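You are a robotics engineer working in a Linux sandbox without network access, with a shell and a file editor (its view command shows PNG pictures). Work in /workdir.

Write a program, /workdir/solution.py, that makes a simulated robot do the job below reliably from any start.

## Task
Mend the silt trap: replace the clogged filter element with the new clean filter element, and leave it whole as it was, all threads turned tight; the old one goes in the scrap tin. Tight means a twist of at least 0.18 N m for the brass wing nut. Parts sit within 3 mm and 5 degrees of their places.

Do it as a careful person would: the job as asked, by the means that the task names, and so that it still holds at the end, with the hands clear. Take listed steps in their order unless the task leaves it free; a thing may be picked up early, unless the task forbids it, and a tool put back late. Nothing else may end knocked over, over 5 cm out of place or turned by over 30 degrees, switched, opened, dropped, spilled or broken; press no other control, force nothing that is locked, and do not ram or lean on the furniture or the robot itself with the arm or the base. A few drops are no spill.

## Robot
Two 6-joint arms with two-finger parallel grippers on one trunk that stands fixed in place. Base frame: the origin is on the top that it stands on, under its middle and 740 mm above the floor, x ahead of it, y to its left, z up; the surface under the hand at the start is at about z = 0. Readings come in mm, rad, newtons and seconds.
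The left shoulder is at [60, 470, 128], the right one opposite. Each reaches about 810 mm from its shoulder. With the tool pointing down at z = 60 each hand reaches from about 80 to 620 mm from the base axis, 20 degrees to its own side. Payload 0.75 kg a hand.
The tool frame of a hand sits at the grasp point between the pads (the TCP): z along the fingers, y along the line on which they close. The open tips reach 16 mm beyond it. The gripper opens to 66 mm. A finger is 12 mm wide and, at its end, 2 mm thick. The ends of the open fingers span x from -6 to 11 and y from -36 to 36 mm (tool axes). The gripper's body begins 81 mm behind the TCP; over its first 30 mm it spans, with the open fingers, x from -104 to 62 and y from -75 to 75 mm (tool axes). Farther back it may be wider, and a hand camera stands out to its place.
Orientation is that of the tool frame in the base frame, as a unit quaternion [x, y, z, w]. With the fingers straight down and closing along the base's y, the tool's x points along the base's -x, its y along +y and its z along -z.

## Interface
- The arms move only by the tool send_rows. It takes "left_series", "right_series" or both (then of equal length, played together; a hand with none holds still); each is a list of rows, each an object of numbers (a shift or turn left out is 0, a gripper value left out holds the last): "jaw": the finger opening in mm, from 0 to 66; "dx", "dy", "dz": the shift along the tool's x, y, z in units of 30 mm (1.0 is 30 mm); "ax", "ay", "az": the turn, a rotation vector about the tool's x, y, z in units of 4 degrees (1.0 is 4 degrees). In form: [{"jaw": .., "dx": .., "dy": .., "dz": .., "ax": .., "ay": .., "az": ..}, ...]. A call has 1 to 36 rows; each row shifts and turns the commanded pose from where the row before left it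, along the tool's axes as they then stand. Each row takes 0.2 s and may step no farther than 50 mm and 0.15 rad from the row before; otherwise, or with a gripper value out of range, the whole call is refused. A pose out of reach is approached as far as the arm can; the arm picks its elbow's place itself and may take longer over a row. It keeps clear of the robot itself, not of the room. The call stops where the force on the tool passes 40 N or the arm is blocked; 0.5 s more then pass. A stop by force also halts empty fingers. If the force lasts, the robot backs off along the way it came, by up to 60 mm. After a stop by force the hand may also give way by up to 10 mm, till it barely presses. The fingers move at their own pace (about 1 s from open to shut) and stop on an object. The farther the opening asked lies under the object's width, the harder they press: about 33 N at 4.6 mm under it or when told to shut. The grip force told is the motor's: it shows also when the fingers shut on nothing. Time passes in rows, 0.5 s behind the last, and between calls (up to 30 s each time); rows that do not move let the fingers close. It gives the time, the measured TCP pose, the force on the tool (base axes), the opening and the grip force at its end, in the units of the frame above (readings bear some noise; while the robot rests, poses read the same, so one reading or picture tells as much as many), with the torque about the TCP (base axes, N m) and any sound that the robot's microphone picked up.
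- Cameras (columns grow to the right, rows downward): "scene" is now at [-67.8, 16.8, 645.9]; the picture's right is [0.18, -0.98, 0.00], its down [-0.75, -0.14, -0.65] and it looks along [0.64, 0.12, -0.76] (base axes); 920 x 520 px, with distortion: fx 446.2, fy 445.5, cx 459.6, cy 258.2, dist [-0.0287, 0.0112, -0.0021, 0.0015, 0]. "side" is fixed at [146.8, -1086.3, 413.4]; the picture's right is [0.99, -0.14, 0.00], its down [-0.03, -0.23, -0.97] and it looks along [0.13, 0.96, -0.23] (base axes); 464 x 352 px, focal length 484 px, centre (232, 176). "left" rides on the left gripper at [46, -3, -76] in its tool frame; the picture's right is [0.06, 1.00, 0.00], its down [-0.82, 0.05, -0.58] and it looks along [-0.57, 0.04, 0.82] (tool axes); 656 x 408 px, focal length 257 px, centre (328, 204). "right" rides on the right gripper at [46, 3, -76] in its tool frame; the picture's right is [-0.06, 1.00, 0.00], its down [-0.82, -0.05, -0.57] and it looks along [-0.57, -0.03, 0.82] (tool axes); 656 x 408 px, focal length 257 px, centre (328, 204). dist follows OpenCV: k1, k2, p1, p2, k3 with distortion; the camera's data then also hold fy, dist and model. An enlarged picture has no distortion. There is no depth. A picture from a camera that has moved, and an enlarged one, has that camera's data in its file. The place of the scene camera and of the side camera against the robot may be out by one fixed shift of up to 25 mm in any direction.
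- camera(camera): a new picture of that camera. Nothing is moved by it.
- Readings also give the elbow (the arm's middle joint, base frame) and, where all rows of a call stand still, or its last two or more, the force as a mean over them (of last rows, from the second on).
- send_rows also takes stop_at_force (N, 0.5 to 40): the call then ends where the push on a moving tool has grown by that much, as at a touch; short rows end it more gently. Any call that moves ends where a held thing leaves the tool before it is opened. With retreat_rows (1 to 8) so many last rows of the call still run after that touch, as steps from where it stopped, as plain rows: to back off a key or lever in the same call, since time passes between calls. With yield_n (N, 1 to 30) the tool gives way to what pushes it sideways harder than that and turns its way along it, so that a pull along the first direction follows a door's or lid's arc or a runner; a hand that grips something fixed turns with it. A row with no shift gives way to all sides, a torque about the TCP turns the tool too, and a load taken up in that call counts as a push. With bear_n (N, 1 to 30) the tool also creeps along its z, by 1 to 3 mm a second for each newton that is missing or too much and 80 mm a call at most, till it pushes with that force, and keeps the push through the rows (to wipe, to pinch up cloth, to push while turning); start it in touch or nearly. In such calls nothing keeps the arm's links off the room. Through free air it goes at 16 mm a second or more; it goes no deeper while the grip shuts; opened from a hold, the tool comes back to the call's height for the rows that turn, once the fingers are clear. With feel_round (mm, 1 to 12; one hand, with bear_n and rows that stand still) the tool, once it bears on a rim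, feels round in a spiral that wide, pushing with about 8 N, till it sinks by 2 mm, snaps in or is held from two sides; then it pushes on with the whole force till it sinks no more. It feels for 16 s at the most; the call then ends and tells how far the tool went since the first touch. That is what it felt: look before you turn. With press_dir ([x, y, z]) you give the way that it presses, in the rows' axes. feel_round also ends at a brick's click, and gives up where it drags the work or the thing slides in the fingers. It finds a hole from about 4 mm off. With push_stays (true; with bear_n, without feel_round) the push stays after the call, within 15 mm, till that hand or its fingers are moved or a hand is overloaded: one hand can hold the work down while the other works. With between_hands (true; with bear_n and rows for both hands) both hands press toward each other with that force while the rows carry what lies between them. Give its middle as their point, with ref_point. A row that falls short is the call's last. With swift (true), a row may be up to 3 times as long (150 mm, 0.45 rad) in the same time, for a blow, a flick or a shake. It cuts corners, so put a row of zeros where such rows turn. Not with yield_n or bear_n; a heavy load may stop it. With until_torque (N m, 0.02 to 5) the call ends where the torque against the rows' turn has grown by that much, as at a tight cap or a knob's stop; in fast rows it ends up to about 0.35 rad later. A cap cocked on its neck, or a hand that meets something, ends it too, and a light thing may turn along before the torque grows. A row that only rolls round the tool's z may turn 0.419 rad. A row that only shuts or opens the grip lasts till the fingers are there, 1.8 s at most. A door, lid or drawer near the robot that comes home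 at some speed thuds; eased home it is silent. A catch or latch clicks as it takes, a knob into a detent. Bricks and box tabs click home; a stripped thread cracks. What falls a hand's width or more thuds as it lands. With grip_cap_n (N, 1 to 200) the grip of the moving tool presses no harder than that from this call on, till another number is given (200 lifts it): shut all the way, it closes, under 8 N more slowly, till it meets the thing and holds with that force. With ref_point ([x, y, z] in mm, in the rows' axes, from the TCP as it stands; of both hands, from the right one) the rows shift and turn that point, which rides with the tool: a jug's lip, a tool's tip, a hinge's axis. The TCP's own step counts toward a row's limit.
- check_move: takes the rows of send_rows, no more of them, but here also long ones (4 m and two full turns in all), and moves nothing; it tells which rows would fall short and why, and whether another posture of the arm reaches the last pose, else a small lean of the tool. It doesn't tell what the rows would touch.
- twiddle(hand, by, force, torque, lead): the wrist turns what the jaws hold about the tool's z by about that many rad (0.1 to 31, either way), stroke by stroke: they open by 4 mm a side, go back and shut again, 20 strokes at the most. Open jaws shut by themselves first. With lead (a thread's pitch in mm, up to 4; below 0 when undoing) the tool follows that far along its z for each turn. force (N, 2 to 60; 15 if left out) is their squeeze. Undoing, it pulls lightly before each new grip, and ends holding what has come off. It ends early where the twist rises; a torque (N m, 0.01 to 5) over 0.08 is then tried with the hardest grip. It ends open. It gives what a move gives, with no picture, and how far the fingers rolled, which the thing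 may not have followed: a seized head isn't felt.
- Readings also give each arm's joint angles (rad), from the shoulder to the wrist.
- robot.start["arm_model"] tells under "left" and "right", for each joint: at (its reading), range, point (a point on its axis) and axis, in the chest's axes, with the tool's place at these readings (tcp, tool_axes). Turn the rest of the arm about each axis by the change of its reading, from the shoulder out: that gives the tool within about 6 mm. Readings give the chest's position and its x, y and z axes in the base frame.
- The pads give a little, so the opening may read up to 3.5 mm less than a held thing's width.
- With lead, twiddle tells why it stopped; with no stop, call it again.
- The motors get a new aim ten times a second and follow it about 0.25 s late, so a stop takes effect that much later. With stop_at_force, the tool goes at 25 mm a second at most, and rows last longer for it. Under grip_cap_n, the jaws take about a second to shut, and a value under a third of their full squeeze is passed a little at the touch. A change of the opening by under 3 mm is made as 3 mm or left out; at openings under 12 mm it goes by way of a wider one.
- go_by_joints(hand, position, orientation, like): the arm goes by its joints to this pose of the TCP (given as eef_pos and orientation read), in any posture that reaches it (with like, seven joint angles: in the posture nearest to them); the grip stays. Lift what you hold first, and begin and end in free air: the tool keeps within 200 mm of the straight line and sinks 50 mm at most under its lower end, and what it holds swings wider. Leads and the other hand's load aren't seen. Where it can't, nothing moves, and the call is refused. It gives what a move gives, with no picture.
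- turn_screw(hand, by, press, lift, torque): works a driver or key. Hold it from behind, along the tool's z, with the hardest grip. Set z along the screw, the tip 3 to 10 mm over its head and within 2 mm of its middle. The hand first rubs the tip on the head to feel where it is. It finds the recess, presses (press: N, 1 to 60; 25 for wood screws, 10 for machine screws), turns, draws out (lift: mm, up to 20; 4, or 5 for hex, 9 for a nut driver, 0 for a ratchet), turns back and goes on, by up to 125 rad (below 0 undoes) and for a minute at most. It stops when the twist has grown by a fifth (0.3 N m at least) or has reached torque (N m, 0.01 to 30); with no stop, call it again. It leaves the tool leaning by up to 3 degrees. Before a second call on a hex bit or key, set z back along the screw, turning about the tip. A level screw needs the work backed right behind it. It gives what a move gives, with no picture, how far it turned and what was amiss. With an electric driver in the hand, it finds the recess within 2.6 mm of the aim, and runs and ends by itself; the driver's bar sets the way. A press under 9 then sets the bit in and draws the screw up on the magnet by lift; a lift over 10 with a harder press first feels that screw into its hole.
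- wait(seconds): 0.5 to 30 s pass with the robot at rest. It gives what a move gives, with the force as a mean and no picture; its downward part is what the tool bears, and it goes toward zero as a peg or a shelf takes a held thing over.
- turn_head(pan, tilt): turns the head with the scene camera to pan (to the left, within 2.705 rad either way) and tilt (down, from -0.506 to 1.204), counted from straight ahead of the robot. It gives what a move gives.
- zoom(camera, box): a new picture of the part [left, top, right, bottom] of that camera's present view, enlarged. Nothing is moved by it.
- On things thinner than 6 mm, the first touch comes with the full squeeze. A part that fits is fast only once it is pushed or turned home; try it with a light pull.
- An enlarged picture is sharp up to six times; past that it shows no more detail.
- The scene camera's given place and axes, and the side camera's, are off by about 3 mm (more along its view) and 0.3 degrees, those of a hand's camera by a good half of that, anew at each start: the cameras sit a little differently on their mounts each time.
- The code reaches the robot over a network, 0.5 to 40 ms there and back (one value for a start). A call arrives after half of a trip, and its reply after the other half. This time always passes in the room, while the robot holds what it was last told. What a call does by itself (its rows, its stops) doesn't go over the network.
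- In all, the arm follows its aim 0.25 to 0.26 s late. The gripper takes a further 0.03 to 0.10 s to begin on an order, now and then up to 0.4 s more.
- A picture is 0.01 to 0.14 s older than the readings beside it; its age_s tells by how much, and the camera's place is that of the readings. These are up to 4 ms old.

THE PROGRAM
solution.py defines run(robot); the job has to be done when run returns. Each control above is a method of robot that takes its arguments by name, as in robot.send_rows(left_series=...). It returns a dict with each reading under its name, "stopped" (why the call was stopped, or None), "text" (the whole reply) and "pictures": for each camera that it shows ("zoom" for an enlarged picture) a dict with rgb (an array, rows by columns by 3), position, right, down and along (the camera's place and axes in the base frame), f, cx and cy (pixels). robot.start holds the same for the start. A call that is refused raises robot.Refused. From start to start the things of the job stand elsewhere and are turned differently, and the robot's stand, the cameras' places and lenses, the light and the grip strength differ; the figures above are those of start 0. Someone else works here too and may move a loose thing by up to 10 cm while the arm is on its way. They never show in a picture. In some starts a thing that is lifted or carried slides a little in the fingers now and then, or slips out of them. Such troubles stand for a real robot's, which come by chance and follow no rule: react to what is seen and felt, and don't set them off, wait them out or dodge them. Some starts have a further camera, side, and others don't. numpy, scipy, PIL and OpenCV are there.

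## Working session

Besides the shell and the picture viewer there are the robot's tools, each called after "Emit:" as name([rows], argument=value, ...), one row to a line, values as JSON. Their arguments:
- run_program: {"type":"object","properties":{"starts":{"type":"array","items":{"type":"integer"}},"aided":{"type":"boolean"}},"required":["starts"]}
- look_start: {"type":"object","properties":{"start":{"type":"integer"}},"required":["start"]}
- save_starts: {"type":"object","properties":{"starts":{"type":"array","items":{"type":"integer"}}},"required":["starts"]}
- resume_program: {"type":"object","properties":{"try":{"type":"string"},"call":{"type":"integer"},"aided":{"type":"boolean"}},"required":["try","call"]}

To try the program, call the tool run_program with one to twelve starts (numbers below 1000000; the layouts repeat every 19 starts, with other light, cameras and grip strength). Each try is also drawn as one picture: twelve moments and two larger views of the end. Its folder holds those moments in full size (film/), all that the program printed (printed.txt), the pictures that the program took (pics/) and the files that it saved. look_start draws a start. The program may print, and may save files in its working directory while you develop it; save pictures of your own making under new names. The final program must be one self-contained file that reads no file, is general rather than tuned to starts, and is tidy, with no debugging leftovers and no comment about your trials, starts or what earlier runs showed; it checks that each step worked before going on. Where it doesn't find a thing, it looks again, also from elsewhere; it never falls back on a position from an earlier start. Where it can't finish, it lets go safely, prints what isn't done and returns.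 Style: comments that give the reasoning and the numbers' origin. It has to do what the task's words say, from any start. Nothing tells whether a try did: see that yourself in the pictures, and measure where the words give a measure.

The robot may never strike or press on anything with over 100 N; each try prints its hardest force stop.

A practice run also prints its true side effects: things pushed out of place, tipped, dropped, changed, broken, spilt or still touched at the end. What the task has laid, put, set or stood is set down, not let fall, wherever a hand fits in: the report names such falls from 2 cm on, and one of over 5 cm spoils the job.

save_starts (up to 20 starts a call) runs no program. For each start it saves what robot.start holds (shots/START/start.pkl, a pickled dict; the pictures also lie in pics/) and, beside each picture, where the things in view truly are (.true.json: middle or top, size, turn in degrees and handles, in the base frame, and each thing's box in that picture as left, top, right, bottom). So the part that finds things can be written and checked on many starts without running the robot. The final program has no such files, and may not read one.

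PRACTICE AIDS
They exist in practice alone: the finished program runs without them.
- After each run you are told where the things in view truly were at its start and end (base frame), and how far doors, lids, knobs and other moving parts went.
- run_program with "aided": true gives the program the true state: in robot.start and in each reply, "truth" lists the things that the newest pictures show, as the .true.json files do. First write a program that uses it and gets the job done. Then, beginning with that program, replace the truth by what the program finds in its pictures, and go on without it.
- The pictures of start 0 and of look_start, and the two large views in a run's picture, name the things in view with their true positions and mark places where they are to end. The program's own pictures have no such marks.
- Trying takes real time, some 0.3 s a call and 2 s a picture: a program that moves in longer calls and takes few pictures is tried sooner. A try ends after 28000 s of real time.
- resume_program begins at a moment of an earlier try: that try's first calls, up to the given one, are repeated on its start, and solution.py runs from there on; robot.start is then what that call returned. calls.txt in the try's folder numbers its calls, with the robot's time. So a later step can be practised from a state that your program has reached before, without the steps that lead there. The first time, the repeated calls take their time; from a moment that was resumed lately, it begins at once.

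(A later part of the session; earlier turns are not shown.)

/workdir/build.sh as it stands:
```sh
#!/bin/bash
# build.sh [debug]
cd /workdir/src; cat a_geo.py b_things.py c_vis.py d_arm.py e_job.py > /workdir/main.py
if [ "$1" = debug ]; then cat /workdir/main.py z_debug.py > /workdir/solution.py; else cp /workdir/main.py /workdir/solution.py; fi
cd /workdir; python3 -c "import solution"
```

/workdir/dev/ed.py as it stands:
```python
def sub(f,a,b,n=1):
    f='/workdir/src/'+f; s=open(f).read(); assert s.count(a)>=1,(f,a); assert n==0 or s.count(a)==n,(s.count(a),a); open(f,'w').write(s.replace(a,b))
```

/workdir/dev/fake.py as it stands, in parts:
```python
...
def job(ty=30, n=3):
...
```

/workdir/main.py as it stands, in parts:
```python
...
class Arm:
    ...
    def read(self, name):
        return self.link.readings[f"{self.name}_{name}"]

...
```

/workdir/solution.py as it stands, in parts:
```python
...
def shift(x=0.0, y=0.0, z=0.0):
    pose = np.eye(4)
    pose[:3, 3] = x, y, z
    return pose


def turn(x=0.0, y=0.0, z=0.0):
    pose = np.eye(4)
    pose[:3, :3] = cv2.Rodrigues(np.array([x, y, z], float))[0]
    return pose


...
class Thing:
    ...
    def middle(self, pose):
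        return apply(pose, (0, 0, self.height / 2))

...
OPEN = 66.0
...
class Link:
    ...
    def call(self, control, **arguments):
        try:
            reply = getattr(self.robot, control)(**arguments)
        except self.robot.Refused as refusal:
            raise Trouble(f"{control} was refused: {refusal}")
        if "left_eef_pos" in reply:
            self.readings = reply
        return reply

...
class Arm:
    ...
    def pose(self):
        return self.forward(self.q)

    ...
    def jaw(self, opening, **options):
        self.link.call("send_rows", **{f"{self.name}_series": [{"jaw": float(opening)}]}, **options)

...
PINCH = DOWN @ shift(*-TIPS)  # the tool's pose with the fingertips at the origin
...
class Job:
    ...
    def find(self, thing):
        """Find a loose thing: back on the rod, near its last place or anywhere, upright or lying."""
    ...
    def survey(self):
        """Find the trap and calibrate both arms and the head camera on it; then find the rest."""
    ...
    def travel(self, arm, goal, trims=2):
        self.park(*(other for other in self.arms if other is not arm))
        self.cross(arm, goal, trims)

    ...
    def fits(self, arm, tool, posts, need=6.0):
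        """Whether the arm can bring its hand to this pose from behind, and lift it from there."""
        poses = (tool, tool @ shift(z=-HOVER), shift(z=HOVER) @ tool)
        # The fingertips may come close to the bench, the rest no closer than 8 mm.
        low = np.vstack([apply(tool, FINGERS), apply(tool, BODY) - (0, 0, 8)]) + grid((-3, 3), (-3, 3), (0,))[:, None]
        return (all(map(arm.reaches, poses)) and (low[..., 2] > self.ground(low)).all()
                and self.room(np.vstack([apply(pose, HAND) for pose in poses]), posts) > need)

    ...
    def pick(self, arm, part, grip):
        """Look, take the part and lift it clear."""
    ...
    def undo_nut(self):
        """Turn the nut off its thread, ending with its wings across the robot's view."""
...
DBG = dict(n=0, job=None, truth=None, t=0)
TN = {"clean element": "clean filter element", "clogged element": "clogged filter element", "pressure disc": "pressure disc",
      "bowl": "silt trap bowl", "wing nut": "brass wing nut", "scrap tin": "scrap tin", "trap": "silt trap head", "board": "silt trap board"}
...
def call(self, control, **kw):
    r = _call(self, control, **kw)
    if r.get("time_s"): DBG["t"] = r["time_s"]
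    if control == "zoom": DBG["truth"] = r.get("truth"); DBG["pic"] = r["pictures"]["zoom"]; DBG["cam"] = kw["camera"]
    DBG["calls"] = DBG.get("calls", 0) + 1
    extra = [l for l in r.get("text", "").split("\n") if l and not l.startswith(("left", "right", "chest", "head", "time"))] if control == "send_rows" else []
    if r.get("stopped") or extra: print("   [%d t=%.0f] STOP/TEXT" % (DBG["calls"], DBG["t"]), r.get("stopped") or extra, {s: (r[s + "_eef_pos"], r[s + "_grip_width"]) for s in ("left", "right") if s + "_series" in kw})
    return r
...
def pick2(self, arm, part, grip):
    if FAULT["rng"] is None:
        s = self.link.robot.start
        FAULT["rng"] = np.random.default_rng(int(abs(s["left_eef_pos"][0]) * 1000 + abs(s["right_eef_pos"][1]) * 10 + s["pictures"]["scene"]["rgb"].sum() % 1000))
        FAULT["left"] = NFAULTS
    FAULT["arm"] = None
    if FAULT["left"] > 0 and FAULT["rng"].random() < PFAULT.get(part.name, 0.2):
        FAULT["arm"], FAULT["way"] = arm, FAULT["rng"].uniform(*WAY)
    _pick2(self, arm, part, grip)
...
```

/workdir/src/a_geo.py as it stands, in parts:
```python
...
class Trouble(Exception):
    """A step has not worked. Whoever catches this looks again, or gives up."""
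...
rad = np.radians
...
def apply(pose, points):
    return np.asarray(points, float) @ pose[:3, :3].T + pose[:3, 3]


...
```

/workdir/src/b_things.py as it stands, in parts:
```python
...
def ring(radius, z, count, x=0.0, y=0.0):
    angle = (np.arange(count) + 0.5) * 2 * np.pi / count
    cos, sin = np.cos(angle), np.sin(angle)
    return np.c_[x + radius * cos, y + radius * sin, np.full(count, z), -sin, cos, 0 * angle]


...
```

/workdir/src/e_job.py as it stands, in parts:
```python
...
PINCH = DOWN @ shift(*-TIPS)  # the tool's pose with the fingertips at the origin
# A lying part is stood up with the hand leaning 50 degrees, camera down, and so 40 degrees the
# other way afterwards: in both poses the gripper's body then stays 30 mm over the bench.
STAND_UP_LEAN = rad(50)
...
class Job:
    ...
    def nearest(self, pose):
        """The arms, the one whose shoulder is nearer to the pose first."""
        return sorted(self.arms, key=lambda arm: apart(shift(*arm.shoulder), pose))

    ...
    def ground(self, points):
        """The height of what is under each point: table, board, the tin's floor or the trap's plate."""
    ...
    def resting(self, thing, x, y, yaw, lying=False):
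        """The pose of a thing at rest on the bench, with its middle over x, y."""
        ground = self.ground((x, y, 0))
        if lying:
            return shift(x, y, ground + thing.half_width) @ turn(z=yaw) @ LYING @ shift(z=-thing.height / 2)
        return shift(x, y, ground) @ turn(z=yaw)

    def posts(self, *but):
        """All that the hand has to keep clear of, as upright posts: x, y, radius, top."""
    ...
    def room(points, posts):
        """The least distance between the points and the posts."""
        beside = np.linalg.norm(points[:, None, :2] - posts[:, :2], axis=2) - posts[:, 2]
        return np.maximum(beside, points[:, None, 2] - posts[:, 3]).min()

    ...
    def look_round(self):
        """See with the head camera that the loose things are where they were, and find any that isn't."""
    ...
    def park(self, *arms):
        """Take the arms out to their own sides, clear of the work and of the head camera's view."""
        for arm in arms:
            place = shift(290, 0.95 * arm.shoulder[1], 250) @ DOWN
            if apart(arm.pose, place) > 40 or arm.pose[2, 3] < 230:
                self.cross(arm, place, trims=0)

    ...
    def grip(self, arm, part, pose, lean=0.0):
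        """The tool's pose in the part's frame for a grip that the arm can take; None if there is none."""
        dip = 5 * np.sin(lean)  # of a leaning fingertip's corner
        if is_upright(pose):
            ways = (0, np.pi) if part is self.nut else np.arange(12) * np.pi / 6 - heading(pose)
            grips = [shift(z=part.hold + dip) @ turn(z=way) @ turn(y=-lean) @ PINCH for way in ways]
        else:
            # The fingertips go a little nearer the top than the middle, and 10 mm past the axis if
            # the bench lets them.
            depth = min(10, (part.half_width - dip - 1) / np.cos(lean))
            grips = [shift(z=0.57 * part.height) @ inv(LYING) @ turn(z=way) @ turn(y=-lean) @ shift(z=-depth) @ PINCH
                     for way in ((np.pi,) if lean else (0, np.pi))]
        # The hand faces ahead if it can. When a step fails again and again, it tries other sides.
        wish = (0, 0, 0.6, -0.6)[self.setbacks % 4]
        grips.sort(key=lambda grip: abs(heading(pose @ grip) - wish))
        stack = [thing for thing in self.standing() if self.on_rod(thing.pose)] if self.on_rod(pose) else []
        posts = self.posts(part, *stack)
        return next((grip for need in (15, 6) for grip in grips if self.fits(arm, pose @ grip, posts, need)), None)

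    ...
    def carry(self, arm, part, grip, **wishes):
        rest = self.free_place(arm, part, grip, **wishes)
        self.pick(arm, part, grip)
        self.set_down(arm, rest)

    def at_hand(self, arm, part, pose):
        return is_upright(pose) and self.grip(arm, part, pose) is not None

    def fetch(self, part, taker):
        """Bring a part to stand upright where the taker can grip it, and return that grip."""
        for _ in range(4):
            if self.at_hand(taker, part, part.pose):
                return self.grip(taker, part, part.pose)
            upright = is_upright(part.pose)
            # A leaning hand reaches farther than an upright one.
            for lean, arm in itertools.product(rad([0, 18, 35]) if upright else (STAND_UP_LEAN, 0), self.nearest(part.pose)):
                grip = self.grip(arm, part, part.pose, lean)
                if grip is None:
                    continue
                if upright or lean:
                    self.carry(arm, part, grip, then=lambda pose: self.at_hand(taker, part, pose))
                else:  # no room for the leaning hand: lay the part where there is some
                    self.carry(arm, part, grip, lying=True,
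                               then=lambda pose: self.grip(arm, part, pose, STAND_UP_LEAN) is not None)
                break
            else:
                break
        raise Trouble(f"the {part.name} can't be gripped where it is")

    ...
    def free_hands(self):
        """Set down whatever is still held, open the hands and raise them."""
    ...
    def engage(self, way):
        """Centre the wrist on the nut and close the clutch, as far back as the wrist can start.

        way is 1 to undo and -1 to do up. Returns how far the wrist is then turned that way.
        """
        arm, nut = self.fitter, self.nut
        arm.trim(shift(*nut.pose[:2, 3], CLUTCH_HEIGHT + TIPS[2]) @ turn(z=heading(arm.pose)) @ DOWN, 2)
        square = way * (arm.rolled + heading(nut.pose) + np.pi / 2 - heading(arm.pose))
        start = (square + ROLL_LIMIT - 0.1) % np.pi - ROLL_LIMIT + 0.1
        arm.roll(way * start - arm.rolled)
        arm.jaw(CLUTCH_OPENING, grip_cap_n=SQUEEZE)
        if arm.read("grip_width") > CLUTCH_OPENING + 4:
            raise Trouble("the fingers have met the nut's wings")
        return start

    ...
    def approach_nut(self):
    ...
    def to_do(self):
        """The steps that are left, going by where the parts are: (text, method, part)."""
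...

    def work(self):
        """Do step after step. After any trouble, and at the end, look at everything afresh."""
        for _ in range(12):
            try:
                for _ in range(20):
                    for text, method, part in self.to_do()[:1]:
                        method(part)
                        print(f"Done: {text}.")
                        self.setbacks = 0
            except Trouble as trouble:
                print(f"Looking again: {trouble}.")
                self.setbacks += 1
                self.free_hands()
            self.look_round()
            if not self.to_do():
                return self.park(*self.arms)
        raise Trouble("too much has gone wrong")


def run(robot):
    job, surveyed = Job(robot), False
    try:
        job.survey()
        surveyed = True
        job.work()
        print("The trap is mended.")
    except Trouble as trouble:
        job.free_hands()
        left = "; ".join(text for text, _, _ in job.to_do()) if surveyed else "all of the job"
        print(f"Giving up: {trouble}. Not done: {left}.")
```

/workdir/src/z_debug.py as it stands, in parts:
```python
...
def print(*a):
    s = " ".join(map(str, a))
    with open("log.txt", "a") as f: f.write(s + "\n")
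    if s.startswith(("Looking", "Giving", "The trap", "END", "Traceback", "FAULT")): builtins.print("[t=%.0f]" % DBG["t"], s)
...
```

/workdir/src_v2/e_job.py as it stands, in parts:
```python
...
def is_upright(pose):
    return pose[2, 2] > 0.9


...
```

```bash
cd /workdir; cat >> dev/ed.py <<'EOF'
def between(f, start, end, new):
    p = '/workdir/src/' + f; s = open(p).read(); a = s.index(start); b = s.index(end, a); open(p, 'w').write(s[:a] + new + s[b:])
EOF
cat > /tmp/e6.py <<'EOF'
from dev.ed import sub, between
between('e_job.py', "    def work(self):", "def run(robot):", '''    def work(self):
        """Do step after step. After any trouble, and at the end, look at everything afresh."""
        for _ in range(40):  # eleven steps at most if nothing goes wrong
            if not self.to_do():
                self.look_round()
                if not self.to_do():
                    return self.park(*self.arms)
            text, method, part = self.to_do()[0]
            try:
                method(part)
                print(f"Done: {text}.")
                self.setbacks = 0
            except Trouble as trouble:
                self.setbacks += 1
                if self.setbacks > 5:
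                    raise
                print(f"Looking again: {trouble}.")
                self.free_hands()
                self.look_round()
        raise Trouble("too much has gone wrong")


''')
sub('e_job.py', """        arm, nut = self.fitter, self.nut
        self.approach_nut()
        self.wound -= wrap""", """        arm, nut, self.tight = self.fitter, self.nut, False
        self.approach_nut()
        self.wound -= wrap""")
sub('e_job.py', "for way in ((np.pi,) if lean else (0, np.pi))]", "for way in ((np.pi,) if lean == STAND_UP_LEAN else (0, np.pi))]")
between('e_job.py', "            upright = is_upright(part.pose)\n", "                break\n            else:", '''            upright = is_upright(part.pose)
            leans = GRIP_LEANS if upright else (STAND_UP_LEAN, *GRIP_LEANS)
            for lean, arm in itertools.product(leans, self.nearest(part.pose)):
                grip = self.grip(arm, part, part.pose, lean)
                if grip is None:
                    continue
                if upright or lean == STAND_UP_LEAN:
                    self.carry(arm, part, grip, then=lambda pose: self.at_hand(taker, part, pose))
                else:  # it can't be stood up from here: lay it where it can
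                    self.carry(arm, part, grip, lying=True,
                               then=lambda pose: self.grip(arm, part, pose, STAND_UP_LEAN) is not None)
''')
sub('e_job.py', "# A lying part is stood up", "GRIP_LEANS = rad([0, 18, 35])  # a leaning hand reaches farther, and nearer to tall things\n# A lying part is stood up")
EOF
python3 - < /tmp/e6.py && ./build.sh debug && cat > dev/cover3.py <<'EOF'
import sys; sys.path.insert(0,'/workdir/dev')
from fake import *
import collections
rng = np.random.default_rng(1)
for name, lying in (('clean', True), ('bowl', True), ('nut', True), ('nut', False)):
    res = collections.Counter(); bad = []
    for k in range(60):
        ty = rng.choice([30, -20, -70]); j = job(ty); j.clean.pose = None
        p = getattr(j, name); p.pose = None
        while True:
            x, y = rng.uniform(20, 420), ty + rng.uniform(-280, 280)
            if j.room(np.array([[x, y, 0.]]), j.posts()) > p.radius + 8 and np.ptp(j.ground(np.array([x, y, 0]) + M.ring(p.radius * 0.7, 0, 8)[:, :3])) == 0: break
        p.pose = j.resting(p, x, y, rng.uniform(-3.14, 3.14), lying)
        try: j.fetch(p, j.fitter); res['ok%d' % len(j.log)] += 1
        except M.Trouble as t: res[str(t)[-25:]] += 1; bad.append((round(x), round(y - ty)))
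    print(name, lying, dict(res), bad, flush=True)
EOF
timeout 560 python3 dev/cover3.py
```

```text
clean True {"'t be gripped where it is": 12, 'ok2': 24, 'ok1': 24} [(399, -105), (240, -265), (341, -173), (130, -276), (30, 97), (418, -144), (229, -107), (109, 35), (224, -199), (74, -254), (97, 21), (370, -45)]
bowl True {'ok1': 28, 'ok2': 29, "'t be gripped where it is": 2, 'o free place for the bowl': 1} [(226, -110), (57, -162), (28, -118)]
```

```bash
cd /workdir; cat > /tmp/t.py <<'EOF'
import sys, time; sys.path.insert(0,'/workdir/dev')
from fake import *
np.set_printoptions(precision=1, suppress=True)
for x, y, yaw in ((130, 200, 170), (300, 250, 0), (130, 200, 60), (207, 55, -150)):
    j = job(30); j.clean.pose = None; j.nut.pose = j.resting(j.nut, x, y, np.radians(yaw), True)
    for lean in (M.STAND_UP_LEAN, *M.GRIP_LEANS):
        g = j.grip(j.fitter, j.nut, j.nut.pose, lean); print(round(np.degrees(lean)), None if g is None else M.apply(j.nut.pose @ g, M.HAND)[:, 2].min().round(1), end='; ')
    t = time.time()
    try: j.fetch(j.nut, j.fitter)
    except M.Trouble as e: print(e)
    print(j.log, round(time.time() - t, 1), flush=True)
EOF
timeout 500 python3 /tmp/t.py
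```

```text
50 1.0; 0 1.0; 18 1.0; 35 1.0; [('left', [140.0, 30.0, 10.0], 1, 120, True, True)] 0.4
50 10.0; 0 10.0; 18 10.0; 35 10.0; [('left', [140.0, 30.0, 10.0], 1, 120, True, True)] 0.1
50 None; 0 1.0; 18 1.0; 35 1.0; [('left', [140.0, 70.0, 8.0], 0, 150, True, True), ('left', [140.0, 180.0, 10.0], 1, 150, True, True)] 20.4
50 None; 0 None; 18 None; 35 None; the wing nut can't be gripped where it is
[] 0.0
```

```bash
cd /workdir; cat > dev/x_lay.py <<'EOF'


# ======== experiment: lay the nut and the bowl on their sides, then let the program stand them up
def run(robot):
    rng = np.random.default_rng(int(abs(robot.start["left_eef_pos"][0]) * 1000 + abs(robot.start["right_eef_pos"][1]) * 10))
    job = Job(robot)
    try:
        job.survey(); job.undo_nut(); arm = job.fitter; side = np.sign(arm.shoulder[1])
        for part, place in ((job.nut, (130, 230 * side)), (job.nut, (130, 230 * side)), (job.bowl, (135, 200 * side))):
            try:
                grip = job.fetch(part, arm); job.pick(arm, part, grip)
                for _ in range(50):
                    yaw = rng.uniform(-3.14, 3.14)
                    tool = shift(*place, 30 if part is job.nut else 52) @ turn(z=yaw) @ turn(y=-rad(55)) @ PINCH
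                    if job.fits(arm, tool, job.posts(part)): break
                job.travel(arm, tool, trims=0)
                arm.jaw(OPEN); job.link.call("wait", seconds=2)
                job.free_hands(); job.find(part)
                tr = [t for t in DBG["truth"] or [] if t["name"] == TN.get(part.name) and "centre" in t]
                print("FAULT", part.name, part.middle(part.pose).round(), part.pose[:3, 2].round(2), [(t["centre"], t["yaw"], t["tilt"]) for t in tr])
                for k in range(3):
                    try:
                        job.fetch(part, arm); break
                    except Trouble as t:
                        print("FAULT   trouble:", t); job.setbacks += 1; job.free_hands(); job.look_round()
                job.setbacks = 0
                tr = [t for t in DBG["truth"] or [] if t["name"] == TN.get(part.name) and "centre" in t]
                print("FAULT   now", part.middle(part.pose).round(), part.pose[:3, 2].round(2), [(t["centre"], t["yaw"], t["tilt"]) for t in tr])
            except Trouble as t:
                print("FAULT   gave up:", t); job.free_hands()
    except Exception: print(traceback.format_exc())
EOF
./build.sh debug; cat dev/x_lay.py >> solution.py
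```

```text
(no output)
```

Emit:
run_program(starts=[0,2,7,8], aided=true)

```text
start 0: the program ran to its end; ended at 1253 s after 354 calls; force stops 0; side effects: none; picture: runs/025_start0/film.png
truly, at the start (base frame, mm): clean filter element middle [197.0, 343.0, 38.0], turned -175.0 degrees; silt trap bowl middle [285.0, 30.0, 90.0], turned -90.0 degrees; brass wing nut middle [285.0, 30.0, 141.0], turned -90.0 degrees; scrap tin top [320.0, -160.0, 13.0], turned -90.0 degrees; silt trap head middle [285.0, 30.0, 80.0], turned -90.0 degrees; scrap tin middle [320.0, -160.0, 24.0], turned -90.0 degrees; silt trap board middle [340.0, 50.0, 5.0], turned -90.0 degrees; silt trap leaflet middle [680.0, 80.0, 133.0], turned -85.0 degrees
truly, at the end (base frame, mm): clean filter element middle [197.0, 343.0, 38.0], turned -175.0 degrees; pressure disc middle [285.0, 30.0, 114.0], turned -90.0 degrees; silt trap bowl middle [141.0, 173.0, 29.0], turned -74.0 degrees; brass wing nut middle [139.0, 225.0, 8.0], turned -141.0 degrees; clogged filter element middle [285.0, 30.0, 78.0], turned -90.0 degrees; scrap tin top [320.0, -160.0, 13.0], turned -90.0 degrees; scrap tin middle [320.0, -160.0, 24.0], turned -90.0 degrees; jar of marmalade middle [610.0, -450.0, 170.0], turned 170.0 degrees; silt trap head middle [285.0, 30.0, 80.0], turned -90.0 degrees; silt trap board middle [340.0, 50.0, 5.0], turned -90.0 degrees
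[t=653] FAULT wing nut [285.  28. 146.] [0. 0. 1.] [([145.0, 215.0, 8.0], -143.0, 125)]
[t=653] FAULT   now [285.  28. 146.] [0. 0. 1.] [([145.0, 215.0, 8.0], -143.0, 125)]
[t=711] FAULT   gave up: the wing nut is not where it was
[t=778] FAULT bowl [142. 181.  29.] [0.92 0.38 0.  ] [([138.0, 181.0, 28.0], -67.0, 90)]
[t=819] FAULT   trouble: the bowl doesn't come up
[t=1157] FAULT   gave up: the wing nut is not to be found

start 2: the program ran to its end; ended at 704 s after 248 calls; force stops 0; side effects: none; picture: runs/025_start2/film.png
truly, at the start (base frame, mm): clean filter element middle [221.0, 195.0, 38.0], turned -140.0 degrees; silt trap bowl middle [285.0, -70.0, 90.0], turned -90.0 degrees; brass wing nut middle [285.0, -70.0, 141.0], turned -90.0 degrees; scrap tin top [320.0, -260.0, 13.0], turned -90.0 degrees; silt trap head middle [285.0, -70.0, 80.0], turned -90.0 degrees; scrap tin middle [320.0, -260.0, 24.0], turned -90.0 degrees; silt trap board middle [340.0, -50.0, 5.0], turned -90.0 degrees; silt trap leaflet middle [687.0, -23.0, 133.0], turned -94.0 degrees
truly, at the end (base frame, mm): clean filter element middle [221.0, 195.0, 38.0], turned -140.0 degrees; pressure disc middle [285.0, -70.0, 114.0], turned -90.0 degrees; silt trap bowl middle [285.0, -69.0, 90.0], turned -87.0 degrees; brass wing nut middle [114.0, -235.0, 8.0], turned 107.0 degrees; scrap tin top [320.0, -260.0, 13.0], turned -90.0 degrees; silt trap head middle [285.0, -70.0, 80.0], turned -90.0 degrees; silt trap board middle [340.0, -50.0, 5.0], turned -90.0 degrees; scrap tin middle [320.0, -260.0, 24.0], turned -90.0 degrees; silt trap leaflet middle [687.0, -23.0, 133.0], turned -94.0 degrees
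[t=570] FAULT   gave up: the wing nut is not to be found
[t=655] FAULT   gave up: the wing nut is not where it was
[t=698] FAULT   gave up: the right arm stopped: stopped in row 18 (right hand): the held thing left the tool; the commanded pose is now the measured one

start 7: the program ran to its end; ended at 1270 s after 413 calls; force stops 0; side effects: none; picture: runs/025_start7/film.png
truly, at the start (base frame, mm): clean filter element middle [361.0, 347.0, 38.0], turned 97.0 degrees; silt trap bowl middle [285.0, 30.0, 90.0], turned -90.0 degrees; brass wing nut middle [285.0, 30.0, 141.0], turned -90.0 degrees; scrap tin top [320.0, -160.0, 13.0], turned -90.0 degrees; silt trap head middle [285.0, 30.0, 80.0], turned -90.0 degrees; scrap tin middle [320.0, -160.0, 24.0], turned -90.0 degrees; silt trap board middle [340.0, 50.0, 5.0], turned -90.0 degrees
truly, at the end (base frame, mm): clean filter element middle [361.0, 347.0, 38.0], turned 97.0 degrees; pressure disc middle [285.0, 30.0, 114.0], turned -90.0 degrees; silt trap bowl middle [139.0, 27.0, 41.0], turned 86.0 degrees; brass wing nut middle [142.0, 229.0, 8.0], turned -81.0 degrees; clogged filter element middle [285.0, 30.0, 78.0], turned -90.0 degrees; scrap tin top [320.0, -160.0, 13.0], turned -90.0 degrees; silt trap head middle [285.0, 30.0, 80.0], turned -90.0 degrees; silt trap board middle [340.0, 50.0, 5.0], turned -90.0 degrees; scrap tin middle [320.0, -160.0, 24.0], turned -90.0 degrees; jar of marmalade middle [610.0, -450.0, 170.0], turned 170.0 degrees; uncapped honey frame middle [600.0, -695.0, 220.0], turned 0.0 degrees; jar of rosella jam middle [710.0, -450.0, 170.0], turned 170.0 degrees
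[t=619] FAULT   gave up: the wing nut is not to be found
[t=679] FAULT   gave up: the wing nut is not where it was
[t=771] FAULT bowl [158. 177.  29.] [0.58 0.81 0.  ] [([151.0, 179.0, 29.0], 145.0, 90)]
[t=771] FAULT   trouble: the bowl can't be gripped where it is
[t=1270] FAULT   now [149.  29.  38.] [0. 0. 1.] [([139.0, 27.0, 41.0], 86.0, 0)]

start 8: the program ran to its end; ended at 589 s after 296 calls; force stops 0; side effects: none; picture: runs/025_start8/film.png
truly, at the start (base frame, mm): clean filter element middle [214.0, 237.0, 38.0], turned 82.0 degrees; silt trap bowl middle [285.0, -20.0, 90.0], turned -90.0 degrees; brass wing nut middle [285.0, -20.0, 141.0], turned -90.0 degrees; scrap tin top [320.0, -210.0, 13.0], turned -90.0 degrees; silt trap head middle [285.0, -20.0, 80.0], turned -90.0 degrees; scrap tin middle [320.0, -210.0, 24.0], turned -90.0 degrees; silt trap board middle [340.0, 0.0, 5.0], turned -90.0 degrees; silt trap leaflet middle [681.0, 12.0, 133.0], turned -95.0 degrees
truly, at the end (base frame, mm): clean filter element middle [214.0, 237.0, 38.0], turned 82.0 degrees; pressure disc middle [285.0, -20.0, 114.0], turned -90.0 degrees; silt trap bowl middle [144.0, 82.0, 41.0], turned -12.0 degrees; brass wing nut middle [134.0, -40.0, 10.0], turned -14.0 degrees; clogged filter element middle [285.0, -20.0, 78.0], turned -90.0 degrees; scrap tin top [320.0, -210.0, 13.0], turned -90.0 degrees; silt trap head middle [285.0, -20.0, 80.0], turned -90.0 degrees; silt trap board middle [340.0, 0.0, 5.0], turned -90.0 degrees; scrap tin middle [320.0, -210.0, 24.0], turned -90.0 degrees
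[t=331] FAULT wing nut [ 118. -228.    8.] [-0.98  0.2   0.  ] [([111.0, -227.0, 8.0], 78.0, 90)]
[t=411] FAULT   now [141. -39.   9.] [0. 0. 1.] [([134.0, -40.0, 10.0], -14.0, 0)]
[t=413] FAULT   gave up: the right arm has no clear way
[t=479] FAULT bowl [ 148. -180.   29.] [0.89 0.45 0.  ] [([138.0, -181.0, 29.0], -62.0, 90)]
[t=589] FAULT   now [149.  83.  43.] [0. 0. 1.] [([144.0, 82.0, 41.0], -12.0, 180)]
```

```bash
cd /workdir; for s in 2 7; do grep "fit 0" runs/025_start$s/log.txt | grep "wing nut" | awk '{print}' | grep -E "err \[ *-?[0-9]\.[0-9]? +-?[0-9]\.[0-9]? " | grep scene | cut -c1-200; done; echo; grep -B12 -A3 "doesn't come up" runs/025_start0/log.txt | cut -c1-200; echo; grep -B22 -A3 "no clear way" runs/025_start8/log.txt | cut -c1-200; grep "bowl f" runs/025_start8/log.txt | cut -c1-200
```

```text
  fit 035 [173 t=320] scene wing nut f2269 0.36 mid [ 112.1 -238.     8.4] up [-0.974, -0.226, 0.001] yaw -166.9 moved [-10.8  -6.7  -1.6] 13.1s | err [-1.9 -3.   0.4] tyaw 107.0 ttilt 125
  fit 036 [174 t=320] scene wing nut f2246 0.33 mid [ 112.5 -236.9    8.4] up [-0.955, -0.297, 0.002] yaw -162.7 moved [-3.5 -8.9 -1.6] 12.6s | err [-1.5 -1.9  0.4] tyaw 107.0 ttilt 125
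  fit 042 [182 t=390] scene wing nut f2005 0.28 mid [ 113.1 -235.3    8.4] up [-0.954, -0.3, -0.001] yaw -162.6 moved [-9.9 -4.1 -1.6] 9.3s | err [-0.9 -0.3  0.4] tyaw 107.0 ttilt 125
  fit 043 [183 t=390] scene wing nut f1992 0.28 mid [ 113.2 -235.8    8.4] up [-0.954, -0.301, 0.003] yaw -162.5 moved [-2.8 -7.8 -1.6] 9.1s | err [-0.8 -0.8  0.4] tyaw 107.0 ttilt 125
  fit 049 [191 t=450] scene wing nut f2324 0.43 mid [ 111.2 -238.2    8.4] up [-0.969, -0.248, 0.002] yaw -165.6 moved [-11.8  -7.   -1.6] 11.8s | err [-2.8 -3.2  0.4] tyaw 107.0 ttilt 125
  fit 050 [192 t=450] scene wing nut f2324 0.41 mid [ 111.2 -238.2    8.4] up [-0.968, -0.251, 0.003] yaw -165.5 moved [ -0.8 -10.2  -1.6] 11.7s | err [-2.8 -3.2  0.4] tyaw 107.0 ttilt 125
  fit 036 [179 t=336] scene wing nut f2255 0.25 mid [154.9 231.9   8.4] up [0.991, 0.134, -0.002] yaw 7.7 moved [18.2  2.9 -1.6] 10.7s | err [ 7.9 -0.1  0.4] tyaw -80.0 ttilt 125
  fit 037 [180 t=336] scene wing nut f2274 0.29 mid [155.4 231.4   8.4] up [0.949, 0.315, -0.001] yaw 18.4 moved [ 7.4  3.4 -1.6] 11.8s | err [ 8.4 -0.6  0.4] tyaw -80.0 ttilt 125
  fit 043 [188 t=403] scene wing nut f2307 0.28 mid [153.5 229.6   8.4] up [0.986, 0.169, -0.002] yaw 9.8 moved [16.8  0.7 -1.6] 10.8s | err [ 6.5 -2.4  0.4] tyaw -80.0 ttilt 125
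  fit 044 [189 t=403] scene wing nut f2312 0.29 mid [151.1 228.8   8.4] up [0.991, 0.131, -0.003] yaw 7.5 moved [ 3.1  4.8 -1.6] 11.0s | err [ 4.1 -3.2  0.4] tyaw -80.0 ttilt 125
  fit 082 [286 t=792] scene wing nut f2270 0.19 mid [140.3 225.5  33.2] up [0.991, -0.13, -0.003] yaw -7.4 moved [ 3.6 -3.4 -0.1] 0.2s | err [-1.7 -3.5 25.2] tyaw -81.0 ttilt 92
  fit 084 [290 t=793] scene wing nut f2262 0.78 mid [150.4 229.9   8.4] up [0.99, 0.14, -0.004] yaw 8.0 moved [13.7  0.9 -1.6] 10.7s | err [8.4 0.9 0.4] tyaw -81.0 ttilt 92
  fit 087 [293 t=793] scene wing nut f2272 0.81 mid [150.4 229.8   8.4] up [0.991, 0.136, -0.002] yaw 7.8 moved [ 6.4  1.8 -1.6] 10.6s | err [8.4 0.8 0.4] tyaw -81.0 ttilt 92
  fit 091 [299 t=862] scene wing nut f2309 0.83 mid [148.6 227.1   8.4] up [0.99, 0.138, -0.002] yaw 7.9 moved [11.9 -1.9 -1.6] 12.0s | err [ 6.6 -1.9  0.4] tyaw -81.0 ttilt 92
  fit 094 [302 t=862] scene wing nut f2307 0.80 mid [148.6 227.1   8.4] up [0.991, 0.137, -0.001] yaw 7.9 moved [ 4.6  3.1 -1.6] 10.8s | err [ 6.6 -1.9  0.4] tyaw -81.0 ttilt 92

[271 t=785] cross left [188. 200.  70.]/-157 1
      go l [188. 200. 240.] trims 0 miss [-0.5  3.  -9.6] [-1.8 -1.5 -2.7] F [-0.1, 1.0, -1.5] w 65.9
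      go l [188. 200.  70.] trims 0 miss [  8.4 -10.7  -9.4] [-3.3 -0.6 -2.4] F [4.7, -3.0, 1.2] w 65.9
  fit 077 [275 t=794] left bowl f465 0.61 mid [142.  181.4  27.8] up [0.916, 0.401, 0.004] yaw 23.7 moved [ 0.1  0.7 -1.5] 3.1s | err [ 4.   0.4 -0.2] tyaw -67.0 ttilt 90
      go l [188. 202.  69.] trims 1 miss [ 4.2 -6.9 -9.9] [-2.7 -0.1 -2.3] F [4.0, -2.3, -2.8] w 65.9
  fit 078 [278 t=800] left bowl f561 0.59 mid [141.6 181.7  28.1] up [0.923, 0.385, -0.004] yaw 22.6 moved [-0.3  0.3  0.3] 0.2s | err [3.6 0.7 0.1] tyaw -67.0 ttilt 90
      go l [188. 201.  69.] trims 1 miss [  5.1  -4.6 -10.3] [-2.1 -0.2 -2.5] F [3.2, -2.8, -2.8] w 65.9
  fit 079 [281 t=803] left bowl f573 0.58 mid [141.7 181.6  27.9] up [0.923, 0.384, -0.003] yaw 22.6 moved [ 0.1 -0.1 -0.2] 0.3s | err [ 3.7  0.6 -0.1] tyaw -67.0 ttilt 90
      go l [188. 201.  69.] trims 1 miss [ 3.3 -2.8 -9.6] [-1.8 -0.  -2.4] F [-0.4, -0.5, -3.1] w 65.9
      go l [149. 185.  34.] trims 3 miss [ 2.9 -5.5 -9.8] [-2.   0.1 -2.2] F [3.1, -1.4, -2.0] w 65.9
      go l [152. 179.  38.] trims 1 miss [ 2.2 -2.6 -9.8] [-1.6  0.1 -2.1] F [2.5, -2.6, -3.6] w 55.9
      go l [152. 179.  24.] trims 0 miss [ 3.6 -6.  -0.6] [-2.8 -0.5 -1.7] F [0.9, 0.3, 8.7] w 55.6
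FAULT   trouble: the bowl doesn't come up
[291 t=819] free_hands
      go l [155. 174.  61.] trims 0 miss [ 0.3  0.8 -9.5] [-0.8  0.  -1.9] F [-2.6, 2.6, -3.9] w 65.6
      go r [ 289. -446.  252.] trims 0 miss [0.  0.  0.1] [ 0. -0. -0.] F [1.0, -0.8, -1.8] w 65.9

[176 t=345] cross right [  69. -218.   52.]/-11 1
      go r [  69. -218.  250.] trims 0 miss [-0.3 -3.8  1.3] [ 0.1  0.4 -0.1] F [0.7, 0.1, -0.3] w 65.7
      go r [  69. -218.   52.] trims 0 miss [-1.4 -0.1  0.8] [0.2 0.2 0.1] F [1.2, -2.8, 1.8] w 65.7
  fit 037 [180 t=355] right wing nut f808 0.91 mid [ 117.6 -226.6    8.6] up [-0.978, 0.209, -0.013] yaw 167.7 moved [-0.1  1.6  0.3] 12.7s | err [6.6 0.4 0.6] tyaw 78.0 ttilt 90
      go r [ 110. -225.   17.] trims 3 miss [-0.7 -0.4  0.1] [0.3 0.1 0.3] F [-7.8, 3.2, 5.2] w 66.0
      go r [ 111. -225.   31.] trims 1 miss [ 2.  -1.2 -1.6] [-0.3 -0.1 -0.3] F [-0.2, 1.3, -3.7] w 41.9
      go r [ 111. -225.   47.] trims 1 miss [ 1.8 -0.3 -0.6] [-0.1 -0.1 -0.1] F [-0.7, 4.2, -2.3] w 41.9
  fit 038 [190 t=382] right wing nut f709 0.58 mid [ 118.3 -226.7   38.4] up [-0.978, 0.208, -0.007] yaw 168.0 moved [-0.9  0.3  0.6] 1.1s | err [6.3 1.3 1.4] tyaw 78.0 ttilt 90
[190 t=382] set_down right [140. -40.   0.]/60
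[190 t=382] cross right [136. -48.  45.]/-120 1
      go r [ 113. -226.   62.] trims 0 miss [ 0.4 -2.6 -0.6] [ 0.1 -0.  -0.2] F [3.0, -4.4, -2.0] w 41.9
      go r [136. -48.  62.] trims 0 miss [ 3.   0.1 -0.4] [-0.1 -0.2 -0.1] F [1.4, -2.6, -2.4] w 41.9
      go r [136. -48.  45.] trims 0 miss [1.2 2.5 3.2] [ 0.2 -0.2 -0. ] F [0.8, 2.7, -1.7] w 41.9
  fit 039 [196 t=398] right wing nut f739 0.56 mid [140.4 -38.1  41.5] up [-0.002, -0.006, 1.0] yaw 59.9 moved [-0.5 -0.8 -0.8] 1.2s | err [ 6.4  0.9 -0.5] tyaw -14.0 ttilt 1
      go r [135. -48.  25.] trims 1 miss [0.3 0.4 0.1] [ 0.1 -0.1  0.1] F [-0.4, 0.3, -1.6] w 41.9
      go r [135. -48.  13.] trims 2 miss [0.3 1.  1.6] [ 0.  -0.1  0.1] F [0.7, 0.3, -0.4] w 41.9
[201 t=407] let_go right
      go r [118. -77.  57.] trims 0 miss [ 1.3  1.1 -1.3] [-0.1  0.1 -0.1] F [1.2, 0.6, -2.0] w 65.7
  fit 040 [204 t=411] right wing nut f1181 0.92 mid [140.8 -38.7   9.2] up [0.001, 0.008, 1.0] yaw 76.1 moved [ 0.5  0.3 -0.5] 1.0s | err [ 6.8  1.3 -0.8] tyaw -14.0 ttilt 0
FAULT   now [141. -39.   9.] [0. 0. 1.] [([134.0, -40.0, 10.0], -14.0, 0)]
[204 t=411] pick right wing nut [ 3.  0. 20.]/-0
[205 t=413] cross right [141. -36.  74.]/76 1
FAULT   gave up: the right arm has no clear way
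[205 t=413] free_hands
      go l [297. 447. 252.] trims 0 miss [-0.  -0.5  0.1] [-0. -0. -0.] F [-0.5, 0.3, -3.1] w 66.0
      go r [119. -76.  96.] trims 0 miss [ 0.6 -1.1 -1.8] [-0.4  0.  -0.1] F [0.7, 2.3, -1.1] w 65.7
  fit 041 [216 t=435] right bowl f422 0.72 mid [291.6 -20.9  90.2] up [0.002, 0.008, 1.0] yaw -0.1 moved [ 0.2 -0.1  0.2] 1.1s | err [ 6.6 -0.9  0.2] tyaw -90.0 ttilt 0
  fit 042 [225 t=452] right bowl f335 0.84 mid [292.2 -19.8 201. ] up [-0.004, 0.0, 1.0] yaw -0.2 moved [-1.8 -0.1 -2.7] 0.4s | err [ 7.2 -0.8 -0. ] tyaw -95.0 ttilt 0
  fit 043 [239 t=479] scene bowl f2465 0.19 mid [290.8 -20.   93.8] up [-0.08, 0.002, 0.997] yaw -0.2 moved [-0.7  0.9  3.8] 1.1s | err [152.8 161.   64.8] tyaw -62.0 ttilt 90
  fit 044 [240 t=479] scene bowl f1714 0.72 mid [ 147.6 -179.8   29.3] up [0.891, 0.453, -0.021] yaw 26.9 moved [  6.7  13.3 -11.7] 3.9s | err [9.6 1.2 0.3] tyaw -62.0 ttilt 90
  fit 045 [245 t=494] right bowl f408 0.68 mid [ 147.  -178.9   30.6] up [0.886, 0.464, -0.024] yaw 27.6 moved [-0.6  0.9  1.3] 1.1s | err [9.  2.1 1.6] tyaw -62.0 ttilt 90
  fit 046 [254 t=508] right bowl f304 0.65 mid [ 153.5 -176.4   55.2] up [0.891, 0.454, 0.013] yaw 27.0 moved [ 7.6  4.2 -4.1] 0.4s | err [14.5  4.6 -3.8] tyaw -63.0 ttilt 90
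  fit 047 [259 t=516] right bowl f308 0.69 mid [ 120.6 -130.5   59.6] up [0.866, -0.501, -0.001] yaw -30.0 moved [ 1.1 -0.4 -0.1] 0.3s | err [14.6 -3.5 -4.4] tyaw -120.0 ttilt 89
  fit 048 [265 t=526] right bowl f434 0.75 mid [ 114.2 -128.6   30.2] up [0.868, -0.497, -0.014] yaw -29.8 moved [-5.5  1.1  3.2] 0.3s | err [ 9.2 -1.6  1.2] tyaw -120.0 ttilt 90
  fit 049 [272 t=542] right bowl f500 0.65 mid [ 113.  -127.8   29.3] up [0.87, -0.492, 0.0] yaw -29.5 moved [-1.1  0.8 -0.9] 3.6s | err [ 8.  -0.8  0.3] tyaw -120.0 ttilt 90
  fit 050 [282 t=559] right bowl f341 0.47 mid [ 113.4 -126.6   59. ] up [0.868, -0.497, 0.004] yaw -29.8 moved [-1.1  0.5 -0.1] 0.5s | err [ 8.4 -0.6  1. ] tyaw -120.0 ttilt 90
  fit 051 [288 t=577] right bowl f284 0.40 mid [148.9  76.2  74.1] up [0.012, 0.157, 0.987] yaw 89.6 moved [-0.  -5.5  0.8] 0.4s | err [ 5.9 -4.8  4.1] tyaw -12.0 ttilt 179
  fit 052 [296 t=589] right bowl f466 0.61 mid [149.5  82.7  43.1] up [0.001, -0.001, 1.0] yaw 89.5 moved [0.2 0.8 0.2] 0.1s | err [5.5 0.7 2.1] tyaw -12.0 ttilt 180
```

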